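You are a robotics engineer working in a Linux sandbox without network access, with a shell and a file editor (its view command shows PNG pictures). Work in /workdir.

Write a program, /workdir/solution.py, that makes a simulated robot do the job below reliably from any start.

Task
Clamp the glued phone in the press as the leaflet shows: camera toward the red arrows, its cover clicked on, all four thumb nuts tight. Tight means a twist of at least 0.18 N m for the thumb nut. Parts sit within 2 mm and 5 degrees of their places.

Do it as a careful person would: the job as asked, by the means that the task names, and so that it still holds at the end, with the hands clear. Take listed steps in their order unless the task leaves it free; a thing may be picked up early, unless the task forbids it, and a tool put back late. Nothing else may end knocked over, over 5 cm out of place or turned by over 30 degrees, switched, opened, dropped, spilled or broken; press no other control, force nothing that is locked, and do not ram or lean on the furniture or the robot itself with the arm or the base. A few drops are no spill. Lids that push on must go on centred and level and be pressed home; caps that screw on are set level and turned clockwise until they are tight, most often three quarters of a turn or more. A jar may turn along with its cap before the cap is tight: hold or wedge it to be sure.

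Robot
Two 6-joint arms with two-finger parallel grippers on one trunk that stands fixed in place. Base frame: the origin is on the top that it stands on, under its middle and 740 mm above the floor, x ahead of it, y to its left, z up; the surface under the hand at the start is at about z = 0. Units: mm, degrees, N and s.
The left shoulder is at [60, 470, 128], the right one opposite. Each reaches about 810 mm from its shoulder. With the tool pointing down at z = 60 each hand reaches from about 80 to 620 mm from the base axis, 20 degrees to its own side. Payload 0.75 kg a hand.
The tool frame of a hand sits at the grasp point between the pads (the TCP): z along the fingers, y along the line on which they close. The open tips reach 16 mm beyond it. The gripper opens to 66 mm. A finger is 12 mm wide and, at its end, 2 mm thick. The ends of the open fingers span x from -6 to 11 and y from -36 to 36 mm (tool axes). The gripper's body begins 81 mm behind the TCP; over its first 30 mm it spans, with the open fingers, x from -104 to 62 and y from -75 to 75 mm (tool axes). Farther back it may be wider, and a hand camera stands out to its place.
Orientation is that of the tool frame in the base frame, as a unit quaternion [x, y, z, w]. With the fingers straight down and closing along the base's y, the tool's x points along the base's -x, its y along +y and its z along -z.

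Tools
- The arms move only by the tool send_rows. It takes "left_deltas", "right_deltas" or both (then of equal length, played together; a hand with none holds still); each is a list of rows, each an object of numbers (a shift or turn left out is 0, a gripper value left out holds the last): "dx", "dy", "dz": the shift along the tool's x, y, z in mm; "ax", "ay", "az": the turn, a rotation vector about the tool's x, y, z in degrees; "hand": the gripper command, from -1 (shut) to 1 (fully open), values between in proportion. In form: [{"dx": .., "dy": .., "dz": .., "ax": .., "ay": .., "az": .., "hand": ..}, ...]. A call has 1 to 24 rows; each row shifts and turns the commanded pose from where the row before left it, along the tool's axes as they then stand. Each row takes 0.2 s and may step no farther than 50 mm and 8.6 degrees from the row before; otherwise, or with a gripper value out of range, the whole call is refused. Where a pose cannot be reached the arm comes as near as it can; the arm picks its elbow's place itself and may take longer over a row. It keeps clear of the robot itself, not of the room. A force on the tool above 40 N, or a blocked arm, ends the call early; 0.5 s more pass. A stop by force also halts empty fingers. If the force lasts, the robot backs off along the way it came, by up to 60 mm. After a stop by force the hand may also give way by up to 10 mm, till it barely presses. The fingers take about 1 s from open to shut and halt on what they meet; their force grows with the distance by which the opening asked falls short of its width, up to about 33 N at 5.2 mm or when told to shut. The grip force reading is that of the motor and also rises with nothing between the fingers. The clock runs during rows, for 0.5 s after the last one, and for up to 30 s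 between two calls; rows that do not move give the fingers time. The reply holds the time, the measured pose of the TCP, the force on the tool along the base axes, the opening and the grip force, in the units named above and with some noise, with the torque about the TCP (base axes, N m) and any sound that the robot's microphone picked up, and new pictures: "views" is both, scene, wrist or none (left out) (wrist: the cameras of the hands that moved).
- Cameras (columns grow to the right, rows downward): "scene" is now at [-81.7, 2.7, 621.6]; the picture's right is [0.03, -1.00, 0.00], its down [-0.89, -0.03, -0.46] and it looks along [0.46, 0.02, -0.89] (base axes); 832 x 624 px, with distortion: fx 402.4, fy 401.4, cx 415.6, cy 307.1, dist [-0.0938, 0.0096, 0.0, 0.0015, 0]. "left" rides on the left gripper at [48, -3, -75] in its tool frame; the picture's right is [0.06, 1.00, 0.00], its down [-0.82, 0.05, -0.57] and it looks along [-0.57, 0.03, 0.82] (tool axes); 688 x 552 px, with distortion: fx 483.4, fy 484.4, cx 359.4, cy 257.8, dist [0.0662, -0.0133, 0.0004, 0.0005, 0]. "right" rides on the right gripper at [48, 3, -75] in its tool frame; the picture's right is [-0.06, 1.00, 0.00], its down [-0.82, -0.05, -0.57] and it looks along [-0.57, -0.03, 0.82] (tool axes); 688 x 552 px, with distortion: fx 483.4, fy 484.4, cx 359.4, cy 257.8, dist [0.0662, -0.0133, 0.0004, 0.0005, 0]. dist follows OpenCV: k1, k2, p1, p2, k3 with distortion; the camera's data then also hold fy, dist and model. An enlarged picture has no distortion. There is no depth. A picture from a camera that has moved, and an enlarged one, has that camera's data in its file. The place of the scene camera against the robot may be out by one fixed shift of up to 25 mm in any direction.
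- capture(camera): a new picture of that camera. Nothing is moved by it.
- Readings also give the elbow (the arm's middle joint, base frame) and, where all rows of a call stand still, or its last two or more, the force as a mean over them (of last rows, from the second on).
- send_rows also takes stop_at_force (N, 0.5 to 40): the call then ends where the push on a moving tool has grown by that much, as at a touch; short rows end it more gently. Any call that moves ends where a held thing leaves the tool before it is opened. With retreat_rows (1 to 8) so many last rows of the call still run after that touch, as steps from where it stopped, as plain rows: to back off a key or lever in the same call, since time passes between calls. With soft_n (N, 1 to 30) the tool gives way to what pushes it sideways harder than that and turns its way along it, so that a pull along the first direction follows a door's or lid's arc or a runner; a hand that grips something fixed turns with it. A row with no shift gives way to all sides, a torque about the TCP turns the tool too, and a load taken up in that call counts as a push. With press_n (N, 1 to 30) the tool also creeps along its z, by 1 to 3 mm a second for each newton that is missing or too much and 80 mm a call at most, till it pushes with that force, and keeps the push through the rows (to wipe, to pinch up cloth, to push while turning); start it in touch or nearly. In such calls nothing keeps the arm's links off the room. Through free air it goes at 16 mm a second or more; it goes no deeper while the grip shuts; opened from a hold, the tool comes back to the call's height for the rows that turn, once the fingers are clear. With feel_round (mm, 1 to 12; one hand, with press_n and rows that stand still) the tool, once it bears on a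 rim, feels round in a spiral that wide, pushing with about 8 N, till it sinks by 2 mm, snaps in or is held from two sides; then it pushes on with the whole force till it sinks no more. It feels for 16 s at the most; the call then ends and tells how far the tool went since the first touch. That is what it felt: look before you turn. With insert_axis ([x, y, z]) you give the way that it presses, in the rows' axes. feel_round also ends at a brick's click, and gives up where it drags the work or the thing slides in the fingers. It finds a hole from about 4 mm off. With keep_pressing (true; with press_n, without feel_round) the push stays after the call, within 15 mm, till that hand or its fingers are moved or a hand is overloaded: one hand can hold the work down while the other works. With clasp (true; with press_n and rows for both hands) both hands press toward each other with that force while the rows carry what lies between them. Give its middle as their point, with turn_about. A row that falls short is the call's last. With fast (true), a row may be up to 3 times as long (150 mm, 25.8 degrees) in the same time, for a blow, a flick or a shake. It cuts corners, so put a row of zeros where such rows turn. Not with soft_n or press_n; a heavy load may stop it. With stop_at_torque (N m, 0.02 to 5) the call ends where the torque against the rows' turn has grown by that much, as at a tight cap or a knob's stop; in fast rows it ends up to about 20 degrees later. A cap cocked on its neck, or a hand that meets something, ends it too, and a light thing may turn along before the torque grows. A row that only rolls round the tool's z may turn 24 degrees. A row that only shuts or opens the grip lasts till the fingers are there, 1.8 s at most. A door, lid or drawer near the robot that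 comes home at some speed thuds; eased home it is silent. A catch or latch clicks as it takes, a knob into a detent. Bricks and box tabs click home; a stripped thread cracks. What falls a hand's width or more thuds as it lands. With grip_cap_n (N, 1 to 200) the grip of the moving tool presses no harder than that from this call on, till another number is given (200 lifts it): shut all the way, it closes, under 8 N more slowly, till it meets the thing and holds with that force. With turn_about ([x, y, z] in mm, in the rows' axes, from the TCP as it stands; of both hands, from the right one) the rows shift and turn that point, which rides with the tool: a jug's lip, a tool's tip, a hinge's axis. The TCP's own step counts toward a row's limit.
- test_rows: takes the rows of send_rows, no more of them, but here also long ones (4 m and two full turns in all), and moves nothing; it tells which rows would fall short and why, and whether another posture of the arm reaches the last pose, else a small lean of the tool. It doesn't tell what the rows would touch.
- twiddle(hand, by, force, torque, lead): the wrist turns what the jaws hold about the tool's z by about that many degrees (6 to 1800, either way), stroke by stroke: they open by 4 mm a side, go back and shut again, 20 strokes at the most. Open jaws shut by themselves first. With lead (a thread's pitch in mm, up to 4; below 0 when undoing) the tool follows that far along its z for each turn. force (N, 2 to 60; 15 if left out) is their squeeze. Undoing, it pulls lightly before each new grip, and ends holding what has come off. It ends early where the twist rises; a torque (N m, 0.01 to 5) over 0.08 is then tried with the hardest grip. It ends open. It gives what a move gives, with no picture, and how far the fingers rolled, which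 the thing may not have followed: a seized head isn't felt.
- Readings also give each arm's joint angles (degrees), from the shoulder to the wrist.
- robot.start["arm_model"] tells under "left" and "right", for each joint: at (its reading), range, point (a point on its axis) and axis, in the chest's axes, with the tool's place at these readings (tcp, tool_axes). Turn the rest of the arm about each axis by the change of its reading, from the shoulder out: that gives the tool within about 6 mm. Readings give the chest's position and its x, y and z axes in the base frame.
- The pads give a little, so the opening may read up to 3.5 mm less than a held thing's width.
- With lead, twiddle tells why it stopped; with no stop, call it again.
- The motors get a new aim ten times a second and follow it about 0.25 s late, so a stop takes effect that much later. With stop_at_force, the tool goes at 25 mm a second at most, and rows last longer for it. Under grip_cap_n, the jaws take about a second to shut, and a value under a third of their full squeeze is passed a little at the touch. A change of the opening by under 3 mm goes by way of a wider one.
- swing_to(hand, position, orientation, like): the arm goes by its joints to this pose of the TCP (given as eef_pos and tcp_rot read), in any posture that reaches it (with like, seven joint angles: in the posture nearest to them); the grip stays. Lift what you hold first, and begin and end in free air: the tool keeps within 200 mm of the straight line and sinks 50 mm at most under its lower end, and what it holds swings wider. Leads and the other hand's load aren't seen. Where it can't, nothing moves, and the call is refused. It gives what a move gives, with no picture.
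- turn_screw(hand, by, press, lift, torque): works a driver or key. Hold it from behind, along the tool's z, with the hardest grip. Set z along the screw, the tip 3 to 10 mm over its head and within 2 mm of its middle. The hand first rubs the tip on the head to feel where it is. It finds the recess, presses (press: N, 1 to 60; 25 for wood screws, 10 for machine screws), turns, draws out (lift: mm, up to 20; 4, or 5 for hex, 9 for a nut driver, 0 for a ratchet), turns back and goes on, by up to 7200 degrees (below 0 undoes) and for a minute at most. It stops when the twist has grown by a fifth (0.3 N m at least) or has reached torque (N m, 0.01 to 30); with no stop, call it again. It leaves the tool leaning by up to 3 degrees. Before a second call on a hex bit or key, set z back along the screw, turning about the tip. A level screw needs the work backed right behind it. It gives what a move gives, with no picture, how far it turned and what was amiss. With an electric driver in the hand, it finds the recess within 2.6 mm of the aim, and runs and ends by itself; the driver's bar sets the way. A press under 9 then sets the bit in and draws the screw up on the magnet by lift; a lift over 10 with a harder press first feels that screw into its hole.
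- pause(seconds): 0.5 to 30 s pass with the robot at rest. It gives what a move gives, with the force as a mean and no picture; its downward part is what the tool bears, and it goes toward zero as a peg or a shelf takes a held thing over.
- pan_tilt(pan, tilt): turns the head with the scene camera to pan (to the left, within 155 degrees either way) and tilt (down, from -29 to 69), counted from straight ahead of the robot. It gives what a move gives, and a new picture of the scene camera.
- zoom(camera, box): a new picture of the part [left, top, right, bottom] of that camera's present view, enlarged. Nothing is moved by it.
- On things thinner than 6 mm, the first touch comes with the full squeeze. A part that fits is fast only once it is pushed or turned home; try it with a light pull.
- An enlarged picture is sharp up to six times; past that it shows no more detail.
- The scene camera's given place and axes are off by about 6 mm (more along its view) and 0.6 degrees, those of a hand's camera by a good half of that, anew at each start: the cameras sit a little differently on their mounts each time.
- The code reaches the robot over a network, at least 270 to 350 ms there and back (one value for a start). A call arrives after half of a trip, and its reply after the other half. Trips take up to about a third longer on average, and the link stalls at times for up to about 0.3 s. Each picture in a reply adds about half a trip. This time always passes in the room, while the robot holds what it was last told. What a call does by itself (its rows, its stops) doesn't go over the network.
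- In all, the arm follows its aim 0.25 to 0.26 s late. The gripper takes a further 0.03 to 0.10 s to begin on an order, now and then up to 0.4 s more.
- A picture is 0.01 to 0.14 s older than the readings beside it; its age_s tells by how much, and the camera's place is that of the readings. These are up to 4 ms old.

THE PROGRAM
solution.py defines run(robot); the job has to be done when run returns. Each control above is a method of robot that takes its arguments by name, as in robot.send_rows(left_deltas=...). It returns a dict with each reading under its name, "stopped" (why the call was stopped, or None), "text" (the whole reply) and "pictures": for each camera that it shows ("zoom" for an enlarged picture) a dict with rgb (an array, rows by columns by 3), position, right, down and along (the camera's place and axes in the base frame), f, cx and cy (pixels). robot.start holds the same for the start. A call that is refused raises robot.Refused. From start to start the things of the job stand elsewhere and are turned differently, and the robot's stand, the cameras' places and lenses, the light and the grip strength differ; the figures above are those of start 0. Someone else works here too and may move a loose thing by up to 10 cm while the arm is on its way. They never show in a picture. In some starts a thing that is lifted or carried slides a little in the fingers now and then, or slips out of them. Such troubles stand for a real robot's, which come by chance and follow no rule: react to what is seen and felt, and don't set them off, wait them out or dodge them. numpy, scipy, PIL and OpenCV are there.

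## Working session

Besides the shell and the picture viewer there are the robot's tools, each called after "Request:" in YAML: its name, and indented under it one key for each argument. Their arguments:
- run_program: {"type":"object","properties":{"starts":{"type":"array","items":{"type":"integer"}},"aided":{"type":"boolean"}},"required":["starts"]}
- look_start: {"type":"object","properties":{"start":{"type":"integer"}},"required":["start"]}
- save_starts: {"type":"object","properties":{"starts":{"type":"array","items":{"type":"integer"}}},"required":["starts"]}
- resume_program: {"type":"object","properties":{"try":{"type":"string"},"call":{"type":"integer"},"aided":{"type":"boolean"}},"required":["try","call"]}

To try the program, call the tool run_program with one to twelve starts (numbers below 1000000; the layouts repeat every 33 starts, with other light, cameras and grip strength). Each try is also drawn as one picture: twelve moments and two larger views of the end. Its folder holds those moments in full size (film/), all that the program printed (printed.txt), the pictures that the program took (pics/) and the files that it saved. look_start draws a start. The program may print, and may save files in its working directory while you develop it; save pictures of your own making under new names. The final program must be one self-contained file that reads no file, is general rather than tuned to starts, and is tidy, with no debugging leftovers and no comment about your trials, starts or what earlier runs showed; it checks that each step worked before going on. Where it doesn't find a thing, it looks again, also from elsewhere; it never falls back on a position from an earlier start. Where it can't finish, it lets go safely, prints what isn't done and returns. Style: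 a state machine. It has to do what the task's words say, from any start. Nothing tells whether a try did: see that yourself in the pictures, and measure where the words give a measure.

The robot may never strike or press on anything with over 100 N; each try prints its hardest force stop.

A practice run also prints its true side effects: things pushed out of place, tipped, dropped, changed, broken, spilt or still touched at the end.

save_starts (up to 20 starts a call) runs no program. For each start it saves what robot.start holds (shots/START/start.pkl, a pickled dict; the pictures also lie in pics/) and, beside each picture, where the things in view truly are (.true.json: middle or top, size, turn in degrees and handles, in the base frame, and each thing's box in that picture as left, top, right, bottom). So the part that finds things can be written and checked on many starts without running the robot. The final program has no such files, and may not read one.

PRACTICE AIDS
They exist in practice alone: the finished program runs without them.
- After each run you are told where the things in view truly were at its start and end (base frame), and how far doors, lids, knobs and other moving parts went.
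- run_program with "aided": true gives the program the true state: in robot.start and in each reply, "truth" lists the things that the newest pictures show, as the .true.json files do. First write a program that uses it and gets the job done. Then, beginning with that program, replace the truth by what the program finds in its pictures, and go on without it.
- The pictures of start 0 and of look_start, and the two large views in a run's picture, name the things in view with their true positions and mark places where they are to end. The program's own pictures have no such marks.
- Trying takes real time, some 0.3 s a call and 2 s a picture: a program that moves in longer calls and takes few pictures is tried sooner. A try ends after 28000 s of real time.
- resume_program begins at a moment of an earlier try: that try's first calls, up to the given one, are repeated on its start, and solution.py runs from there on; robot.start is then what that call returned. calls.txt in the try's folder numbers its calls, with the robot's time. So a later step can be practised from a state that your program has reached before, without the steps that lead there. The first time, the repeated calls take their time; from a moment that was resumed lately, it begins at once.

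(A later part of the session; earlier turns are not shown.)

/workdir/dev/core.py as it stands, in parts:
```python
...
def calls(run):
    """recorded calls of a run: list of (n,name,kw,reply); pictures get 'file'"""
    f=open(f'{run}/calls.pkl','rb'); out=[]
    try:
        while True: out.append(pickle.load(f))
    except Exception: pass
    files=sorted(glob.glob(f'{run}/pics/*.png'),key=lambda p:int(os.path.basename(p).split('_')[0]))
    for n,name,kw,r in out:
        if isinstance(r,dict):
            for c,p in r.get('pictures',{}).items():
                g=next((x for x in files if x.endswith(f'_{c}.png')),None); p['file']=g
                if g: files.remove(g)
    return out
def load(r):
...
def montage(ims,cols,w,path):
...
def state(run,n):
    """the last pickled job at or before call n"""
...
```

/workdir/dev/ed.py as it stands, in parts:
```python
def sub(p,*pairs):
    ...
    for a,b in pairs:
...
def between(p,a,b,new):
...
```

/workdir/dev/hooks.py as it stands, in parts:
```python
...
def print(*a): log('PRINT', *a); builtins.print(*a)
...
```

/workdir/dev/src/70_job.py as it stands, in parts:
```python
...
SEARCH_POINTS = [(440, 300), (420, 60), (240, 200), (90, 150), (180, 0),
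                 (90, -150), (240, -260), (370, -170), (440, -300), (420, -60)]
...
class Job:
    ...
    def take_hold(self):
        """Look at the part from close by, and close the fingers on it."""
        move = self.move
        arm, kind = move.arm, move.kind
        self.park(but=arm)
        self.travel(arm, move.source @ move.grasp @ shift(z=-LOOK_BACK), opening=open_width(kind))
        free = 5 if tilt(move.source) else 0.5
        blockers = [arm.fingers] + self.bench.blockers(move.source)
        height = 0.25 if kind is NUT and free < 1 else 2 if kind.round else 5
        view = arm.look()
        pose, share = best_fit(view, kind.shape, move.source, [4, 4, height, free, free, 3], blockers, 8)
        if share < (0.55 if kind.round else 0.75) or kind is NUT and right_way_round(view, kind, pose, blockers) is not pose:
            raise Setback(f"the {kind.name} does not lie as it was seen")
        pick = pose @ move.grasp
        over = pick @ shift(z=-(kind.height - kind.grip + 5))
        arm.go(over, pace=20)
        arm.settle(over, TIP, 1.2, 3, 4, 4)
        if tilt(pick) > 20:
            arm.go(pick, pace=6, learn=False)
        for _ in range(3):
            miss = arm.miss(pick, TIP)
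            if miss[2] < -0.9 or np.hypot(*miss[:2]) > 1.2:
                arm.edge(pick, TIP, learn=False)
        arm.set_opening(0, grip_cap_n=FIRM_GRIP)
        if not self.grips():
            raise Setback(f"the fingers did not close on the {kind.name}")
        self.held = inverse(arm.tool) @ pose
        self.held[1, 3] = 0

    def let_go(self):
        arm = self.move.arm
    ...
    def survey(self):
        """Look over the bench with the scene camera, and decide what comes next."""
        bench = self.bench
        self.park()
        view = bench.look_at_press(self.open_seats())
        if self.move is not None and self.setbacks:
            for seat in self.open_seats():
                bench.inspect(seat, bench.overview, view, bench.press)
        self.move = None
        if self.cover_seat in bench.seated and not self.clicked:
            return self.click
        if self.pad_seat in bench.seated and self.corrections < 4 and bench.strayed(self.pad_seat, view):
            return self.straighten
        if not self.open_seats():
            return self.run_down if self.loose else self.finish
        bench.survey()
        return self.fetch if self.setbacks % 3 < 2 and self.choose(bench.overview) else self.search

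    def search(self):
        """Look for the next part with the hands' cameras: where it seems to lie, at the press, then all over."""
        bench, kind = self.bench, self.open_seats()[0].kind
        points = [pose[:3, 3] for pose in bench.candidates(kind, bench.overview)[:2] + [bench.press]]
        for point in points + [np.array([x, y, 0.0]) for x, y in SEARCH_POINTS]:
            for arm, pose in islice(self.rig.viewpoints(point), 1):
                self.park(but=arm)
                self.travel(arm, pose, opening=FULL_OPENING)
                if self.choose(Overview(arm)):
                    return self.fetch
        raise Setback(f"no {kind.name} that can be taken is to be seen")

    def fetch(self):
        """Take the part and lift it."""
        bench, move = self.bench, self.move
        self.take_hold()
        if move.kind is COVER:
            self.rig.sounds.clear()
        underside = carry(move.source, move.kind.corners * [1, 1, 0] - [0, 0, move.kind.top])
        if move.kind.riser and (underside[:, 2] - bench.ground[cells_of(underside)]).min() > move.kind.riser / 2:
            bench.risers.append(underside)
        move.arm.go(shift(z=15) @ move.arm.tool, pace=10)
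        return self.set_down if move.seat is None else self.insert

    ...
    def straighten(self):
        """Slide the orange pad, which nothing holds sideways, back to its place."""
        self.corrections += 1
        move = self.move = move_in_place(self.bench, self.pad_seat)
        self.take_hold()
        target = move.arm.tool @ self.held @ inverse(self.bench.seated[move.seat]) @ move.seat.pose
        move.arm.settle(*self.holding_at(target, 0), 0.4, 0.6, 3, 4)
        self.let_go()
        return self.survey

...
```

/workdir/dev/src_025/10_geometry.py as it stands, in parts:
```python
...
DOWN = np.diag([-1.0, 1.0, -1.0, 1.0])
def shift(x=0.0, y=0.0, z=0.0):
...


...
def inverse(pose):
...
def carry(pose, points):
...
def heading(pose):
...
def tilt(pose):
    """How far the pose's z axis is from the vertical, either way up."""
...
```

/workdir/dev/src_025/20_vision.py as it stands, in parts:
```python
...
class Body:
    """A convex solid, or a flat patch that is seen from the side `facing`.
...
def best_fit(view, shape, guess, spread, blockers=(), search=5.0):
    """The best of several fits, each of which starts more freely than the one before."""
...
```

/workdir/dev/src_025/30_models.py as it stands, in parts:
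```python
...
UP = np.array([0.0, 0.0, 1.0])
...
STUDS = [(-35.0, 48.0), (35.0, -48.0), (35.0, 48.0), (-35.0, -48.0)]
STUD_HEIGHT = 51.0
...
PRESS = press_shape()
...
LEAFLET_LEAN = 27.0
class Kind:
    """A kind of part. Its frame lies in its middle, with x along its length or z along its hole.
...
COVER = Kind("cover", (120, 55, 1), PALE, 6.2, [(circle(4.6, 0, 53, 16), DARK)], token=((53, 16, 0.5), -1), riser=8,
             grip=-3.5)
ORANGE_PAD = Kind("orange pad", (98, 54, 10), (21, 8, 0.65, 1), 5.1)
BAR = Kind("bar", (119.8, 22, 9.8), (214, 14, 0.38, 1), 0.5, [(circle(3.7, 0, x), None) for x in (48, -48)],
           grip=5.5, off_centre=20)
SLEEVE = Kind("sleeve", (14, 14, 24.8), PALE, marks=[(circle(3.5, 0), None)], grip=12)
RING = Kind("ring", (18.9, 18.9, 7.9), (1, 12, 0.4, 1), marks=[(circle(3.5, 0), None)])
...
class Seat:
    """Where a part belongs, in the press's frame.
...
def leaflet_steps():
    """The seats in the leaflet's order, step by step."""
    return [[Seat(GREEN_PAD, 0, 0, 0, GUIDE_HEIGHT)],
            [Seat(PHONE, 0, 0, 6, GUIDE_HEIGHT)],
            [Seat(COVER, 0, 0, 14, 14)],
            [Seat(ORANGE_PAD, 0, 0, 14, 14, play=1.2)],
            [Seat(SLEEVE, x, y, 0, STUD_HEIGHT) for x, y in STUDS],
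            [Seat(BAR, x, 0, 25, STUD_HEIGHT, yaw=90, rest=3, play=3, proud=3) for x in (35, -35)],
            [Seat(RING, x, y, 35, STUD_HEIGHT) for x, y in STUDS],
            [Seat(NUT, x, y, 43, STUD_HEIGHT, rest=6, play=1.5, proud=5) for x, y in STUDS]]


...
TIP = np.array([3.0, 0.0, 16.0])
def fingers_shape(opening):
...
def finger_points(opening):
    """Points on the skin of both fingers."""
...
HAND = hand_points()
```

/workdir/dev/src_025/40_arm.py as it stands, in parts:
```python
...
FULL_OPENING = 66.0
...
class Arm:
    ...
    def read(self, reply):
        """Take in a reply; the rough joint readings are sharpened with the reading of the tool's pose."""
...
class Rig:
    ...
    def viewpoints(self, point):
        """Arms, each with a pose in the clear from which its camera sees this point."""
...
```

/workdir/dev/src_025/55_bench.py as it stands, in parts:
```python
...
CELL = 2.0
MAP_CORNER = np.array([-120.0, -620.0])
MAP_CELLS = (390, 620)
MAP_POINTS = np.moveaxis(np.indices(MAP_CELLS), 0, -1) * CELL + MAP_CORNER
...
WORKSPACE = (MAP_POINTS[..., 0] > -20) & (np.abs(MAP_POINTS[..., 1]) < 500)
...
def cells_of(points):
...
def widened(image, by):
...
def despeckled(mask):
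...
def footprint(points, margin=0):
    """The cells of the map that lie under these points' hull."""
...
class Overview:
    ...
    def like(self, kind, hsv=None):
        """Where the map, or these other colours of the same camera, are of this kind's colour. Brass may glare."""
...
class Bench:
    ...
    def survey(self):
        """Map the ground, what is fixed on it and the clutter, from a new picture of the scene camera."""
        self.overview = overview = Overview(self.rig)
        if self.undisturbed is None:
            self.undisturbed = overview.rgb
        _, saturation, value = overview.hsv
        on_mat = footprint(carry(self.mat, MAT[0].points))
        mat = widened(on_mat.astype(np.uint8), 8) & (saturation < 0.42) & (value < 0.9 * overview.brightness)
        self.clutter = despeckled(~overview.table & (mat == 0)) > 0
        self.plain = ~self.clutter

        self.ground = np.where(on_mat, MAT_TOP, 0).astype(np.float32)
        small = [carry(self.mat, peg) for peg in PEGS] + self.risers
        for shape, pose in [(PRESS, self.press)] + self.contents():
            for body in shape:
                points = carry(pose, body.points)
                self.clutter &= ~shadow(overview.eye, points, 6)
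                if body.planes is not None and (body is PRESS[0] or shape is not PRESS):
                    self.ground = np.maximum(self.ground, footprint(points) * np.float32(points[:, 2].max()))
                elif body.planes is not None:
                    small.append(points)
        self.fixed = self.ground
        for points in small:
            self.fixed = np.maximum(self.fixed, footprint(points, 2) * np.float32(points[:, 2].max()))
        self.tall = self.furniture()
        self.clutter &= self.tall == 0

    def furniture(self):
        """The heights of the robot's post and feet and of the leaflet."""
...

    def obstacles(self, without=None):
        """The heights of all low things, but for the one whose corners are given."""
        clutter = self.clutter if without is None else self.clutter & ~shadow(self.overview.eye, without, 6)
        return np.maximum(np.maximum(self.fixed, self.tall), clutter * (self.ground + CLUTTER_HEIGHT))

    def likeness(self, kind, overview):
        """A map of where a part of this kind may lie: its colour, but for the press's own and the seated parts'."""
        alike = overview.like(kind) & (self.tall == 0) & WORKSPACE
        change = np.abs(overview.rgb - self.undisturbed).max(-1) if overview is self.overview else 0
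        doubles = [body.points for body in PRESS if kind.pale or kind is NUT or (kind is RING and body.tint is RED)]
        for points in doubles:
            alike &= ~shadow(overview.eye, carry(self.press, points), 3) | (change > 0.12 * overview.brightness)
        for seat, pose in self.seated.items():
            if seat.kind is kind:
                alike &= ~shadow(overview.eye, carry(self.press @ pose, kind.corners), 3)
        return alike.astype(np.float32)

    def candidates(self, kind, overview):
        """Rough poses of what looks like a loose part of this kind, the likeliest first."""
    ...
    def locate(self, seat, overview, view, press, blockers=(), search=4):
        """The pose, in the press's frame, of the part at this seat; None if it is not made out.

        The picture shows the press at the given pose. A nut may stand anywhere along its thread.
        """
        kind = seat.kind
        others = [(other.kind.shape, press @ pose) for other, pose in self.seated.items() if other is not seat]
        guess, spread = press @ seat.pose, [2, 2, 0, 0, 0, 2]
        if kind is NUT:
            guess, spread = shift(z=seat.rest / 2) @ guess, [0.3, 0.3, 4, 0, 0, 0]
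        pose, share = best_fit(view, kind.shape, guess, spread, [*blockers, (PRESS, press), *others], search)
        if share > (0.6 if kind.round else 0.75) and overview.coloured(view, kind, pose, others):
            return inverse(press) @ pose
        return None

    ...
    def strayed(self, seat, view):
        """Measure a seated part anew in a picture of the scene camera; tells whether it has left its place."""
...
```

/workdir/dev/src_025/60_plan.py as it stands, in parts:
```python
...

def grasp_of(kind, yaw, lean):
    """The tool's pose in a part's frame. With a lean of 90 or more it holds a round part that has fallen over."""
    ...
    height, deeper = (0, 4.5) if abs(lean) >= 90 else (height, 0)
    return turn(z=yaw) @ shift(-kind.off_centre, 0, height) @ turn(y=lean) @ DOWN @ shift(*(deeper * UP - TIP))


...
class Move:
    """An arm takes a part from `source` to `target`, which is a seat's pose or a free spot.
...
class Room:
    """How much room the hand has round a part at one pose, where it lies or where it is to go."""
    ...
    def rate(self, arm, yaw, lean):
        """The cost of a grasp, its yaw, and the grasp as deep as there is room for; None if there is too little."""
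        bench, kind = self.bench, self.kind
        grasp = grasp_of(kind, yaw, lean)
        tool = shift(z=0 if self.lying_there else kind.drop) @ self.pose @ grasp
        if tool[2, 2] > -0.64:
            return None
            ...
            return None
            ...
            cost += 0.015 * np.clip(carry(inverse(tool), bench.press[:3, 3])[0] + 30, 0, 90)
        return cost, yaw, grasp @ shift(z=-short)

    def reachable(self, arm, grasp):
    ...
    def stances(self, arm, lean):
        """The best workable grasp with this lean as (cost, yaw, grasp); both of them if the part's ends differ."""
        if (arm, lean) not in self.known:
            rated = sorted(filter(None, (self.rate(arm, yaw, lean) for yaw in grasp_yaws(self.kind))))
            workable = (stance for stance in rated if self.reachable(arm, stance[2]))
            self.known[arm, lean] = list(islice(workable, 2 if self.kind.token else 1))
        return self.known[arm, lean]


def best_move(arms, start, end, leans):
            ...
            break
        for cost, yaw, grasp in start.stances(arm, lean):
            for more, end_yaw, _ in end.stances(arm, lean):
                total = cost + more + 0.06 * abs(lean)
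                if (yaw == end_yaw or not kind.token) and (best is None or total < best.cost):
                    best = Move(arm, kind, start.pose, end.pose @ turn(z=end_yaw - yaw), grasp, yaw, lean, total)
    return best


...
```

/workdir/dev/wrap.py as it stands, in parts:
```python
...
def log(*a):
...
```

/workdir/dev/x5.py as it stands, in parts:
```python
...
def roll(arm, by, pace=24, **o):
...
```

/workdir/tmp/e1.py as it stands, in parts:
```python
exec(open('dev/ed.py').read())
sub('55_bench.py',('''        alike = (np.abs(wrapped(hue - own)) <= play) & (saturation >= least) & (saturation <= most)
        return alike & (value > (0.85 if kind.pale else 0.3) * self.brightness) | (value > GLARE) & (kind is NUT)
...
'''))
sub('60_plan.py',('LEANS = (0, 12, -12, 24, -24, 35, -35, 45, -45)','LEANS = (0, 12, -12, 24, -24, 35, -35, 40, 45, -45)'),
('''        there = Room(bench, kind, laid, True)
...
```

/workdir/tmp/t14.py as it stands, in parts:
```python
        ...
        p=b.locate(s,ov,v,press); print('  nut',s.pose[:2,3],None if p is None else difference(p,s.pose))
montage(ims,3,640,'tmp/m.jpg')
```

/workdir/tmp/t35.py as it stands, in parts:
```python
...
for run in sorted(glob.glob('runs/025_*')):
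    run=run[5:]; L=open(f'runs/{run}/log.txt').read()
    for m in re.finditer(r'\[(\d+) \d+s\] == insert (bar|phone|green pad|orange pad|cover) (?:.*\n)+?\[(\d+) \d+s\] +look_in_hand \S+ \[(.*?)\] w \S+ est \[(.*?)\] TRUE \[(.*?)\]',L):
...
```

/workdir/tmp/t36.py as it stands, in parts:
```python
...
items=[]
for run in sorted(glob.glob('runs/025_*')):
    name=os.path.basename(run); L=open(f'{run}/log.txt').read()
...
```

```bash
cd /workdir; python3 - <<'E'
exec(open('dev/ed.py').read())
sub('30_models.py',('''ORANGE_PAD = Kind("orange pad", (98, 54, 10), (21, 8, 0.65, 1), 5.1)
''','''ORANGE_PAD = Kind("orange pad", (98, 54, 10), (21, 8, 0.65, 1), 5.1)
# Under the bars, which throw shadows on it, the orange pad is told from its surroundings by its lack of blue.
SEATED_PAD = [Body(ORANGE_PAD.corners, np.array([0.1, 0, -0.8]))]
'''),("[Seat(SLEEVE, x, y, 0, STUD_HEIGHT) for","[Seat(SLEEVE, x, y, 0, STUD_HEIGHT, rest=4) for"))
sub('55_bench.py',('''        pose, share = best_fit(view, kind.shape, guess, spread, [*blockers, (PRESS, press), *others], search)
''','''        shape = SEATED_PAD if kind is ORANGE_PAD else kind.shape
        pose, share = best_fit(view, shape, guess, spread, [*blockers, (PRESS, press), *others], search)
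'''),('if share > (0.6 if kind.round else 0.75) and overview','if share > (0.6 if kind.round else 0.7 if kind is ORANGE_PAD else 0.75) and overview'))
sub('70_job.py',('''        """Look at the part from close by, and close the fingers on it."""''','''        """Look at the part from close by, and close the fingers on it; returns the pose in which it was seen."""'''),
('''        self.held[1, 3] = 0
''','''        self.held[1, 3] = 0
        return pose
'''),
('''        self.take_hold()
        target = move.arm.tool @ self.held @ inverse(self.bench.seated[move.seat]) @ move.seat.pose
''','''        target = self.take_hold() @ inverse(self.bench.seated[move.seat]) @ move.seat.pose
'''),
('''        if self.pad_seat in bench.seated and self.corrections < 4 and bench.strayed(self.pad_seat, view):
''','''        astray = self.pad_seat in bench.seated and bench.strayed(self.pad_seat, view)
        if astray and self.corrections < 6 and len(self.loose) == len(STUDS):
'''),
('"""Slide the orange pad, which nothing holds sideways, back to its place."""','"""Slide the orange pad, which nothing holds sideways till the nuts are tight, back to its place."""'))
sub('60_plan.py',('"""The cost of a grasp, its yaw, and the grasp as deep as there is room for; None if there is too little."""','"""The cost of a grasp, its yaw, and how far it has to stay short of its depth; None if there is no room."""'),
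('''        grasp = grasp_of(kind, yaw, lean)
        tool = shift(z=0 if self.lying_there else kind.drop) @ self.pose @ grasp
''','''        tool = shift(z=0 if self.lying_there else kind.drop) @ self.pose @ grasp_of(kind, yaw, lean)
'''),
('return cost, yaw, grasp @ shift(z=-short)','return cost, yaw, short'),
('def grasp_of(kind, yaw, lean):','def grasp_of(kind, yaw, lean, short=0.0):'),
('shift(*(deeper * UP - TIP))','shift(*((deeper - short) * UP - TIP))'),
('as (cost, yaw, grasp); both','as (cost, yaw, short); both'),
('''            workable = (stance for stance in rated if self.reachable(arm, stance[2]))
''','''            workable = ((cost, yaw, short) for cost, yaw, short in rated
                        if self.reachable(arm, grasp_of(self.kind, yaw, lean, short)))
'''),
('''        for cost, yaw, grasp in start.stances(arm, lean):
            for more, end_yaw, _ in end.stances(arm, lean):''','''        for cost, yaw, short in start.stances(arm, lean):
            for more, end_yaw, end_short in end.stances(arm, lean):'''),
('''                    best = Move(arm, kind,''','''                    grasp = grasp_of(kind, yaw, lean, max(short, end_short))
                    best = Move(arm, kind,'''))
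E
cat tmp/t12.py; cat > tmp/t38.py <<'E'
exec(open('/workdir/dev/core.py').read())
# end shorts of the moves that were made
for run in sys.argv[1:]:
    out=[]
    for f in sorted(glob.glob(f'runs/{run}/states/*.pkl'),key=lambda f:int(os.path.basename(f)[:-4])):
        class U(pickle.Unpickler):
            def persistent_load(s,k): return None if k=='robot' else globals()[k]
        job,name,_=U(open(f,'rb')).load()
        if name!='insert': continue
        m=job.move; R=Room(job.bench,m.kind,job.bench.press@m.seat.pose,False); st=R.stances(m.arm,m.lean)
        out.append(f'{m.kind.name[:3]}{m.lean}:'+'/'.join(f'{s[2]:.1f}' for s in st))
    print(run,' '.join(out))
E
python3 tmp/t38.py 025_start3 025_start20 025_start18 025_start8 025_start25 025_start29
```

```text
exec(open('/workdir/dev/core.py').read())
for st in map(int,sys.argv[1:]):
    rig=ShotRig(st); t0=time.time(); b=Bench(rig,rig.P); T=truth(st%33); line=f'{st} press y {rig.P[1,3]}'
    for step in leaflet_steps():
        k=step[0].kind; got=[]
        for t in T:
            if KINDS[t['name']] is not k: continue
            G=tpose(t)[1]
            if t['tilt']>2: G=b.examine(k,G,b.overview)
            got.append(G)
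        got.sort(key=lambda p:-p[1,3]); seats=sorted(step,key=lambda s:-s.pose[1,3])
        line+=f'\n  {k.name}:'
        for G,s in zip(got,seats):
            t1=time.time(); m=plan(b,G,s)
            if m is None: line+=f' NONE{G[:2,3].round()}'; continue
            tool=m.source@m.grasp
            line+=f' {m.arm.side[0]}{"" if m.seat else "R"+str(m.target[:2,3].astype(int))} c{m.cost:.1f} l{tilt(m.grasp):.0f}'+(f' t{tilt(G):.0f}' if tilt(G)>1 else '')+(f' ({time.time()-t1:.0f}s)' if time.time()-t1>1.5 else '')+';'
        for s in step: b.seated[s]=s.pose
        b.survey()
    print(line.replace('\n',''),flush=True); del rig,b
025_start3 gre0:0.0 pho0:0.0/0.0 cov0:0.0/0.0 ora0:0.0 sle0:0.0 sle0:0.0 sle0:0.0 sle12:0.0 bar-12:0.0 bar0:0.0 rin0:0.0 rin0:0.0 rin0:0.0 rin0:0.0 nut-12:0.0 nut0:0.0 nut0:0.0 nut0:0.0
025_start20 gre0:0.0 pho0:0.0/0.0 cov0:0.0/0.0 ora0:0.0 sle0:0.0 sle0:0.0 sle0:0.0 sle12:0.0 bar12:0.0 bar0:0.0 rin0:0.0 rin0:0.0 rin0:0.0 rin0:0.0 nut0:0.0 nut0:0.0 nut12:0.0 nut0:0.0
025_start18 gre0:0.0 pho0:0.0/0.0 cov0:0.0/0.0 ora0:0.0 sle0:0.0 sle0:0.0 sle0:0.0 sle0:0.0 bar0:0.0 bar0:0.0 rin-12:0.0 rin0:0.0 rin0:0.0 rin0:0.0 nut-12:0.0 nut0:0.0 nut0:0.0 nut0:0.0
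025_start8 gre0:0.0 pho0:0.0/0.0 cov0:0.0/0.0 ora0:0.0 sle-12:0.0 sle-12:0.0 sle0:0.0 sle0:0.0 bar-12:0.0 bar0:0.0 rin0:0.0 rin0:0.0 rin0:0.0 rin0:0.0 nut-12:0.0 nut0:0.0 nut0:0.0 nut0:0.0
025_start25 gre0:0.0 pho0:0.0/0.0 cov0:0.0/0.0 ora0:0.0 sle0:0.0 sle12:0.0 sle0:0.0 sle0:0.0 bar-12:0.0 bar0:0.0 rin0:0.0 rin0:0.0 rin0:0.0 rin0:0.0 nut0:0.0 nut0:0.0 nut0:0.0 nut0:0.0
025_start29 gre0:0.0 pho0:0.0/0.0 cov0:0.0/0.0 ora0:0.0 sle-12:0.0 sle-12:0.0 sle12:0.0 sle0:0.0 bar-12:0.0 bar-12:0.0 rin0:0.0 rin0:0.0 rin0:0.0 rin0:0.0 nut-12:0.0 nut-12:0.0 nut0:0.0 nut12:0.0 nut0:0.0
```

```bash
cd /workdir; cat > tmp/t39.py <<'E'
exec(open('/workdir/dev/core.py').read())
import re
for run in sys.argv[1:]:
    out=[]; L=open(f'runs/{run}/log.txt').read(); C={e[0]:e for e in calls('runs/'+run)}
    for n in re.findall(r'\[(\d+) \d+s\] +set_opening 25',L):
        n=int(n); job=state(run,n); m=job.move
        if m is None or m.kind is not SLEEVE or m.seat is None: continue
        arm=m.arm; P=job.bench.press
        res=[]
        for k in (n,n+1):
            arm.read(C[k][3]); T=inverse(P)@arm.tool
            F=np.vstack([np.linspace(a,b,6) for body in fingers_shape(arm.opening) for a in body.points for b in body.points])
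            p=carry(T,F); d=np.linalg.norm(np.maximum(np.abs(p-[0,0,19])-[49,27,5],0),axis=1)
            res.append((d.min(),carry(T,TIP)-m.seat.pose[:3,3]*[1,1,0],heading(T@DOWN),tilt(T)))
        s=re.search(r'strayed \w+ \[(.*?)\]',L[L.index(f'[{n} '):])[1]
        print(run,n,m.seat.pose[:2,3],f'clear {res[0][0]:.1f} {res[1][0]:.1f} tip {res[0][1]} -> {res[1][1]} yaw {res[0][2]:.0f} tilt {res[0][3]:.0f} pad {s}')
E
python3 tmp/t39.py 025_start3 025_start20 025_start25 025_start29 025_start8
```

```text
025_start3 158 [-35.00  48.00] clear 3.1 12.8 tip [ 0.72 -1.68 11.12] -> [ 1.83 -2.22 33.86] yaw -60 tilt 1 pad -0.24  0.00  0.09
025_start3 180 [35.00 48.00] clear 6.2 13.3 tip [-0.75  0.30  9.17] -> [ 0.09 -1.30 30.70] yaw -75 tilt 0 pad -0.24  0.00  0.09
025_start3 202 [ 35.00 -48.00] clear 6.0 14.5 tip [ 0.04 -1.34  7.63] -> [-0.52 -1.05 28.63] yaw 75 tilt 1 pad -0.24  0.01  0.09
025_start3 222 [-35.00 -48.00] clear 0.0 8.3 tip [-0.35 -0.80 10.01] -> [-2.64  2.26 27.71] yaw 120 tilt 13 pad  3.40  3.15 -0.16
025_start20 165 [-35.00  48.00] clear 1.5 10.6 tip [ 0.16 -0.48  9.44] -> [ 0.79 -0.96 29.73] yaw -60 tilt 0 pad -0.04 -0.19 -0.27
025_start20 186 [-35.00  48.00] clear 342.4 342.5 tip [ 51.37 238.47 262.66] -> [ 51.31 238.47 262.81] yaw 0 tilt 1 pad -0.04 -0.19 -0.27
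025_start20 204 [35.00 48.00] clear 5.4 13.7 tip [-0.04 -0.27  8.78] -> [-0.80  0.63 27.46] yaw -75 tilt 1 pad -0.03 -0.04 -0.25
025_start20 224 [ 35.00 -48.00] clear 6.1 13.4 tip [ 0.40 -0.40 10.33] -> [ 1.16  1.47 31.28] yaw 75 tilt 1 pad -0.03 -0.03 -0.25
025_start20 274 [-35.00 -48.00] clear 0.0 6.2 tip [0.10 0.53 8.58] -> [-1.48  5.91 29.66] yaw 120 tilt 12 pad  3.81  3.49 -1.59
025_start25 160 [-35.00  48.00] clear 2.7 13.3 tip [ 0.90  0.13 10.28] -> [ 0.43  2.52 28.93] yaw -60 tilt 1 pad -0.33  0.14  0.00
025_start25 183 [35.00 48.00] clear 0.0 7.6 tip [-0.54  0.01  9.88] -> [-5.21 -0.22 28.64] yaw -180 tilt 13 pad -0.90 -1.02 -1.08
025_start25 202 [-35.00 -48.00] clear 2.4 10.4 tip [ 0.51  1.27 10.64] -> [ 1.02  1.88 30.55] yaw 60 tilt 0 pad -0.90 -1.00 -1.09
025_start25 222 [ 35.00 -48.00] clear 6.6 14.0 tip [ 0.09  0.64 12.31] -> [ 0.79  0.57 30.70] yaw 75 tilt 0 pad -0.90 -0.99 -1.09
025_start29 173 [-35.00  48.00] clear 3.9 13.7 tip [ 0.81 -2.62 11.54] -> [-0.88  0.85 31.36] yaw -60 tilt 13 pad  0.05  0.00 -0.19
025_start29 195 [35.00 48.00] clear 6.7 14.2 tip [-0.16 -3.38  8.15] -> [-1.31 -0.29 29.43] yaw -76 tilt 15 pad  0.05  0.01 -0.22
025_start29 216 [ 35.00 -48.00] clear 0.9 9.4 tip [ 0.59 -0.38 10.87] -> [-5.42  0.09 31.07] yaw 180 tilt 13 pad  0.05  0.02 -0.21
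025_start29 235 [ 35.00 -48.00] clear 27.8 38.2 tip [-186.74   23.45   -6.09] -> [-177.49   15.16   12.84] yaw -45 tilt 35 pad  0.05  0.02 -0.21
025_start29 252 [-35.00 -48.00] clear 3.0 12.8 tip [-0.22 -0.02 10.92] -> [-0.52 -0.05 32.00] yaw 60 tilt 0 pad  0.04  0.05 -0.18
025_start8 183 [-35.00  48.00] clear 5.5 13.7 tip [ 0.10 -0.93 10.55] -> [-2.27  1.70 30.30] yaw -60 tilt 13 pad -0.21  0.37  0.05
025_start8 203 [35.00 48.00] clear 8.8 16.1 tip [ 0.37 -0.62  7.26] -> [-1.18  2.29 28.22] yaw -76 tilt 13 pad -0.21  0.37  0.05
025_start8 221 [ 35.00 -48.00] clear 5.0 13.3 tip [-1.22 -1.32  6.06] -> [-1.24 -1.67 24.79] yaw 75 tilt 1 pad -0.21  0.38  0.05
025_start8 241 [ 35.00 -48.00] clear 40.2 50.8 tip [-190.92   21.44   -7.87] -> [-183.89   16.09   11.99] yaw -45 tilt 23 pad -0.21  0.38  0.05
025_start8 258 [-35.00 -48.00] clear 3.1 12.1 tip [-1.03 -1.33  6.82] -> [-0.88 -2.10 26.59] yaw 60 tilt 0 pad -0.22  0.39  0.05
```

```bash
cd /workdir; sed -i 's/Seat(SLEEVE, x, y, 0, STUD_HEIGHT, rest=4)/Seat(SLEEVE, x, y, 0, STUD_HEIGHT, rest=7)/' dev/src/30_models.py; for r in 20 25; do echo "## $r"; grep -E "^\[[0-9]+ [0-9]+s\] (== (search|fetch|recover|set_down)|PRINT)" runs/025_start$r/log.txt | sed -E 's/ +/ /g' | cut -c1-130 | grep -B2 -A3 -E "search|PRINT Set"; done
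```

```text
## 20
[192 348s] == fetch sleeve left from [119.38 -0.28 12.40] t0 to [344.93 73.98 28.40] lean 0 cost 1.7 seat
[211 385s] == fetch sleeve right from [ 87.22 -108.08 12.40] t0 to [345.29 -22.07 28.40] lean 0 cost 2.2 seat
[237 426s] == search 
[259 488s] == fetch sleeve right from [475.87 -73.91 18.42] t0 to [275.29 -22.35 28.40] lean 12 cost 4.8 seat
[293 563s] == fetch bar right from [ 435.48 -120.43 10.90] t0 to [345.14 25.91 45.90] lean 12 cost 3.9 seat
[324 623s] == fetch bar right from [ 389.76 -159.47 10.90] t0 to [275.19 25.77 45.90] lean 0 cost 0.9 seat
--
[518 982s] == set_down nut right from [ 188.75 -327.80 7.07] t0 to [150.00 0.00 7.00] lean 24 cost 2.8 relay
[528 1000s] == fetch nut right from [149.54 -0.26 7.00] t0 to [275.01 -22.57 66.00] lean 0 cost 0.0 seat
[591 1176s] PRINT Setback in tighten: the hand does not come to rest at the nut.
[591 1176s] == recover nut left from [274.79 73.48 71.40] t0 to [275.03 73.41 66.00] lean 0 cost 0.0 seat
[877 1904s] PRINT Done: the phone is clamped and all four nuts are tight.
## 25
[320 603s] == fetch ring left from [150.41 -0.76 3.95] t0 to [346.43 71.04 54.95] lean 0 cost 0.1 seat
[342 642s] == fetch ring right from [ 213.39 -175.21 10.03] t0 to [276.00 -24.67 54.95] lean 0 cost 0.3 seat
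[364 683s] == search 
[367 691s] == fetch ring right from [ 482.00 -222.64 8.96] t38 to [150.00 0.00 3.95] lean 40 cost 4.8 relay
[374 708s] == set_down ring right from [ 482.00 -222.64 8.96] t38 to [150.00 0.00 3.95] lean 40 cost 4.8 relay
[386 737s] == fetch ring right from [151.53 0.81 3.95] t0 to [345.99 -24.99 54.95] lean 0 cost 0.6 seat
```

```bash
cd /workdir; python3 - <<'E'
exec(open('dev/core.py').read())
C=calls('runs/025_start20'); ims=[]
for e in C:
    if 225<=e[0]<=260 and isinstance(e[3],dict):
        for c,p in e[3].get('pictures',{}).items():
            im=cv2.imread(p['file']); cv2.putText(im,f'{e[0]} {c}',(5,40),0,1.4,(0,255,255),3); ims.append(im)
print(len(ims)); montage(ims[:24],6,260,'tmp/m.jpg')
E
```

```text
30
```

View /workdir/tmp/m.jpg

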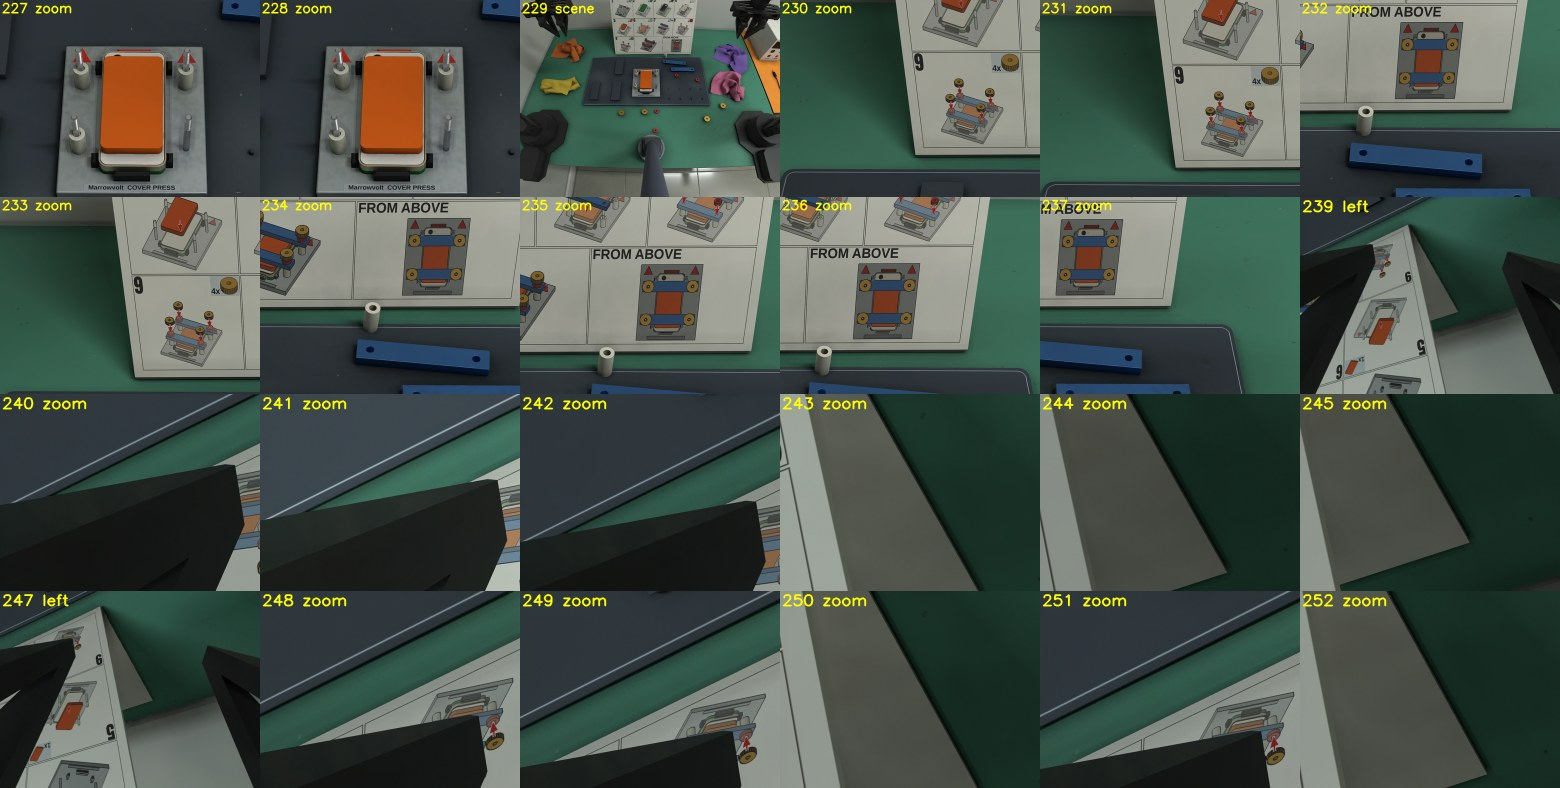

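```bash
cd /workdir; cat > tmp/t40.py <<'E'
exec(open('/workdir/dev/core.py').read())
ims=[]
for a in sys.argv[1:]:
    run,n=a.split(':'); job=state(run,int(n)); b=job.bench
    im=np.ascontiguousarray(b.overview.rgb[...,::-1]).clip(0,255).astype(np.uint8); T=b.furniture()
    im[cv2.morphologyEx((T>0).astype(np.uint8),cv2.MORPH_GRADIENT,np.ones((2,2)))>0]=(0,0,255)
    im=np.ascontiguousarray(im[::-1,::-1][20:150,140:480]); im=cv2.resize(im,None,fx=2,fy=2); cv2.putText(im,a,(5,20),0,.6,(0,255,255),2); ims.append(im)
while len(ims)%2: ims.append(ims[0]*0)
cv2.imwrite('tmp/m.jpg',np.vstack([np.hstack(ims[i:i+2]) for i in range(0,len(ims),2)]))
E
python3 tmp/t40.py 025_start20:100 025_start20:265 025_start25:370 025_start3:100 025_start8:100 025_start13:100 025_start14:100 025_start16:100
```

```text
(no output)
```

View /workdir/tmp/m.jpg

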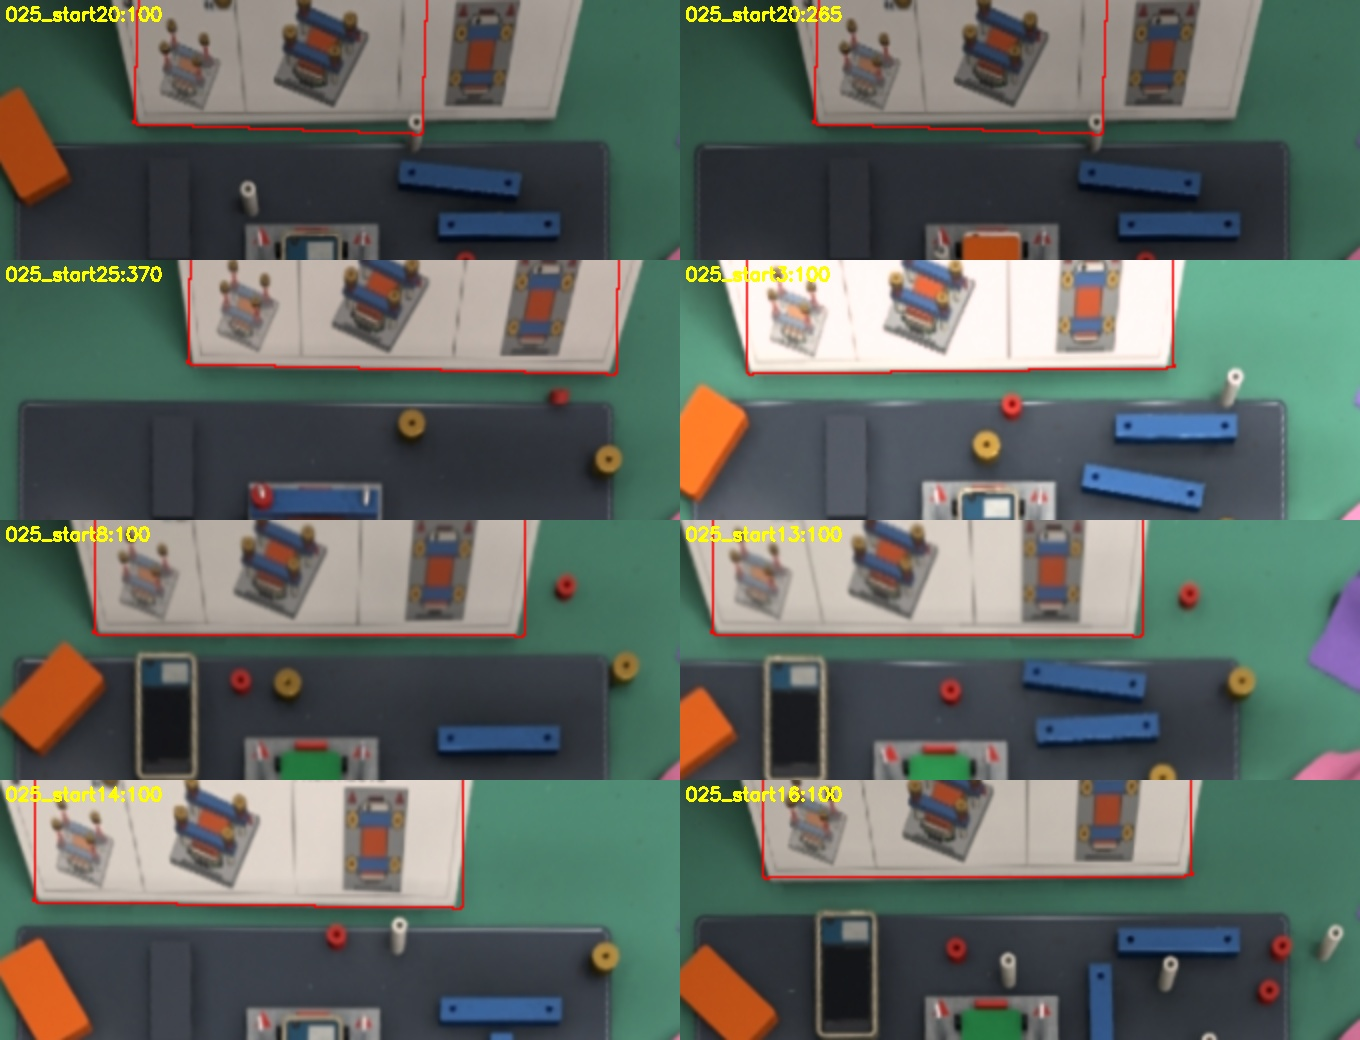

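```bash
cd /workdir; python3 - <<'E'
exec(open('dev/ed.py').read())
between('55_bench.py','        self.tall = self.furniture()','    def obstacles(self','''        self.paper, foot = self.find_leaflet()
        self.tall = self.furniture(foot)
        self.clutter &= self.tall == 0

    def find_leaflet(self):
        """The cells that the leaflet covers in the survey, and the ends of its foot (None if it is not seen)."""
        beyond = carry(inverse(self.mat), np.dstack([MAP_POINTS, np.zeros(MAP_CELLS)]))[..., 0] > 150
        pale, paper = despeckled(self.overview.like(COVER) & beyond), np.zeros(MAP_CELLS, np.uint8)
        cv2.fillPoly(paper, cv2.findContours(pale, cv2.RETR_EXTERNAL, cv2.CHAIN_APPROX_NONE)[0], 1)
        paper = cv2.morphologyEx(paper, cv2.MORPH_OPEN, np.ones((15, 15)))
        blobs = [cv2.convexHull(blob) for blob in cv2.findContours(paper, cv2.RETR_EXTERNAL, cv2.CHAIN_APPROX_NONE)[0]]
        blobs = [blob for blob in blobs if cv2.contourArea(blob) * CELL ** 2 > 20000]
        if not blobs:
            return np.zeros(MAP_CELLS, bool), None
        corners = cv2.approxPolyDP(max(blobs, key=cv2.contourArea), 3, True)[:, 0, ::-1] * CELL + MAP_CORNER
        sides = zip(corners, np.roll(corners, 1, 0))
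        foot = min(sides, key=lambda side: side[0][0] + side[1][0] - abs(side[0][1] - side[1][1]))
        return footprint(corners, 2), sorted(foot, key=lambda end: end[1])

    def furniture(self, foot):
        """The heights of the robot's post and feet, and of the leaflet that stands on this foot."""
        posts = [((0, 0), 55, 45), ((0, 0), 36, 700)]
        posts += [(arm.shoulder[:2], *size) for arm in self.rig.arms for size in ((112, 22), (72, 170))]
        tall = np.max([(np.linalg.norm(MAP_POINTS - middle, axis=-1) < radius) * height
                       for middle, radius, height in posts], 0)
        if foot is not None:
            width = np.linalg.norm(foot[1] - foot[0])
            x, y = (foot[1] - foot[0]) / width
            behind, aside = np.moveaxis((MAP_POINTS - foot[0]) @ [[y, x], [-x, y]], -1, 0)
            under = (behind > -2) & (aside > -8) & (aside < width + 6)
            tall = np.maximum(tall, under * (5 + np.maximum(behind, 0) / np.tan(np.radians(LEAFLET_LEAN))))
        return tall.astype(np.float32)

    def has_room(self, tool):
        """Whether the open hand at this pose keeps well away from the furniture."""
        points = carry(tool, np.vstack([HAND, finger_points(FULL_OPENING)]))
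        return (points[:, 2] > widened(self.tall, 20)[cells_of(points)]).all()

''')
sub('55_bench.py',('''        alike = overview.like(kind) & (self.tall == 0) & WORKSPACE
        change = np.abs(overview.rgb - self.undisturbed).max(-1) if overview is self.overview else 0
''','''        alike, change = overview.like(kind) & (self.tall == 0) & WORKSPACE, 0
        if overview is self.overview:
            alike, change = alike & ~self.paper, np.abs(overview.rgb - self.undisturbed).max(-1)
'''))
sub('70_job.py',('''            for arm, pose in islice(self.rig.viewpoints(point), 1):
''','''            viewpoints = (viewpoint for viewpoint in self.rig.viewpoints(point) if bench.has_room(viewpoint[1]))
            for arm, pose in islice(viewpoints, 1):
'''))
E
cat > tmp/t40.py <<'E'
exec(open('/workdir/dev/core.py').read())
ims=[]
for run in sorted(glob.glob('runs/025_*')+glob.glob('runs/021_*')):
    run=os.path.basename(run); job=state(run,230); b=job.bench
    im=np.ascontiguousarray(b.overview.rgb[...,::-1]).clip(0,255).astype(np.uint8); b.paper,foot=b.find_leaflet(); b.tall=T=b.furniture(foot)
    for m,c in((T>0,(0,0,255)),(b.paper,(255,0,0))): im[cv2.morphologyEx(m.astype(np.uint8),cv2.MORPH_GRADIENT,np.ones((2,2)))>0]=c
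    im=np.ascontiguousarray(im[::-1,::-1][0:130,140:480]); cv2.putText(im,run,(5,125),0,.4,(0,255,255),1); ims.append(im)
    ok=[sum(1 for v in islice((v for v in b.rig.viewpoints(np.array([x,y,0.])) if b.has_room(v[1])),1)) for x,y in SEARCH_POINTS]
    print(run,f'{np.linalg.norm(foot[1]-foot[0]):.0f}',np.array(foot).ravel().round(),ok,[c[:2,3].round().astype(int).tolist() for c in b.candidates(SLEEVE,b.overview)][:5])
while len(ims)%4: ims.append(ims[0]*0)
cv2.imwrite('tmp/m.jpg',np.vstack([np.hstack(ims[i:i+4]) for i in range(0,len(ims),4)]),[1,92])
E
python3 tmp/t40.py
```

```text
Traceback (most recent call last):
  File "/workdir/tmp/t40.py", line 9, in <module>
    print(run,f'{np.linalg.norm(foot[1]-foot[0]):.0f}',np.array(foot).ravel().round(),ok,[c[:2,3].round().astype(int).tolist() for c in b.candidates(SLEEVE,b.overview)][:5])
                                                                                                                                        ~~~~~~~~~~~~^^^^^^^^^^^^^^^^^^^
  File "/workdir/dev/src/55_bench.py", line 259, in candidates
    alike, radius = self.likeness(kind, overview), np.hypot(kind.length, kind.width) / 2 + 20
                    ~~~~~~~~~~~~~^^^^^^^^^^^^^^^^
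  File "/workdir/dev/src/55_bench.py", line 245, in likeness
    alike, change = alike & ~self.paper, np.abs(overview.rgb - self.undisturbed).max(-1)
                                                ~~~~~~~~~~~~~^~~~~~~~~~~~~~~~~~
TypeError: unsupported operand type(s) for -: 'float' and 'NoneType'
```

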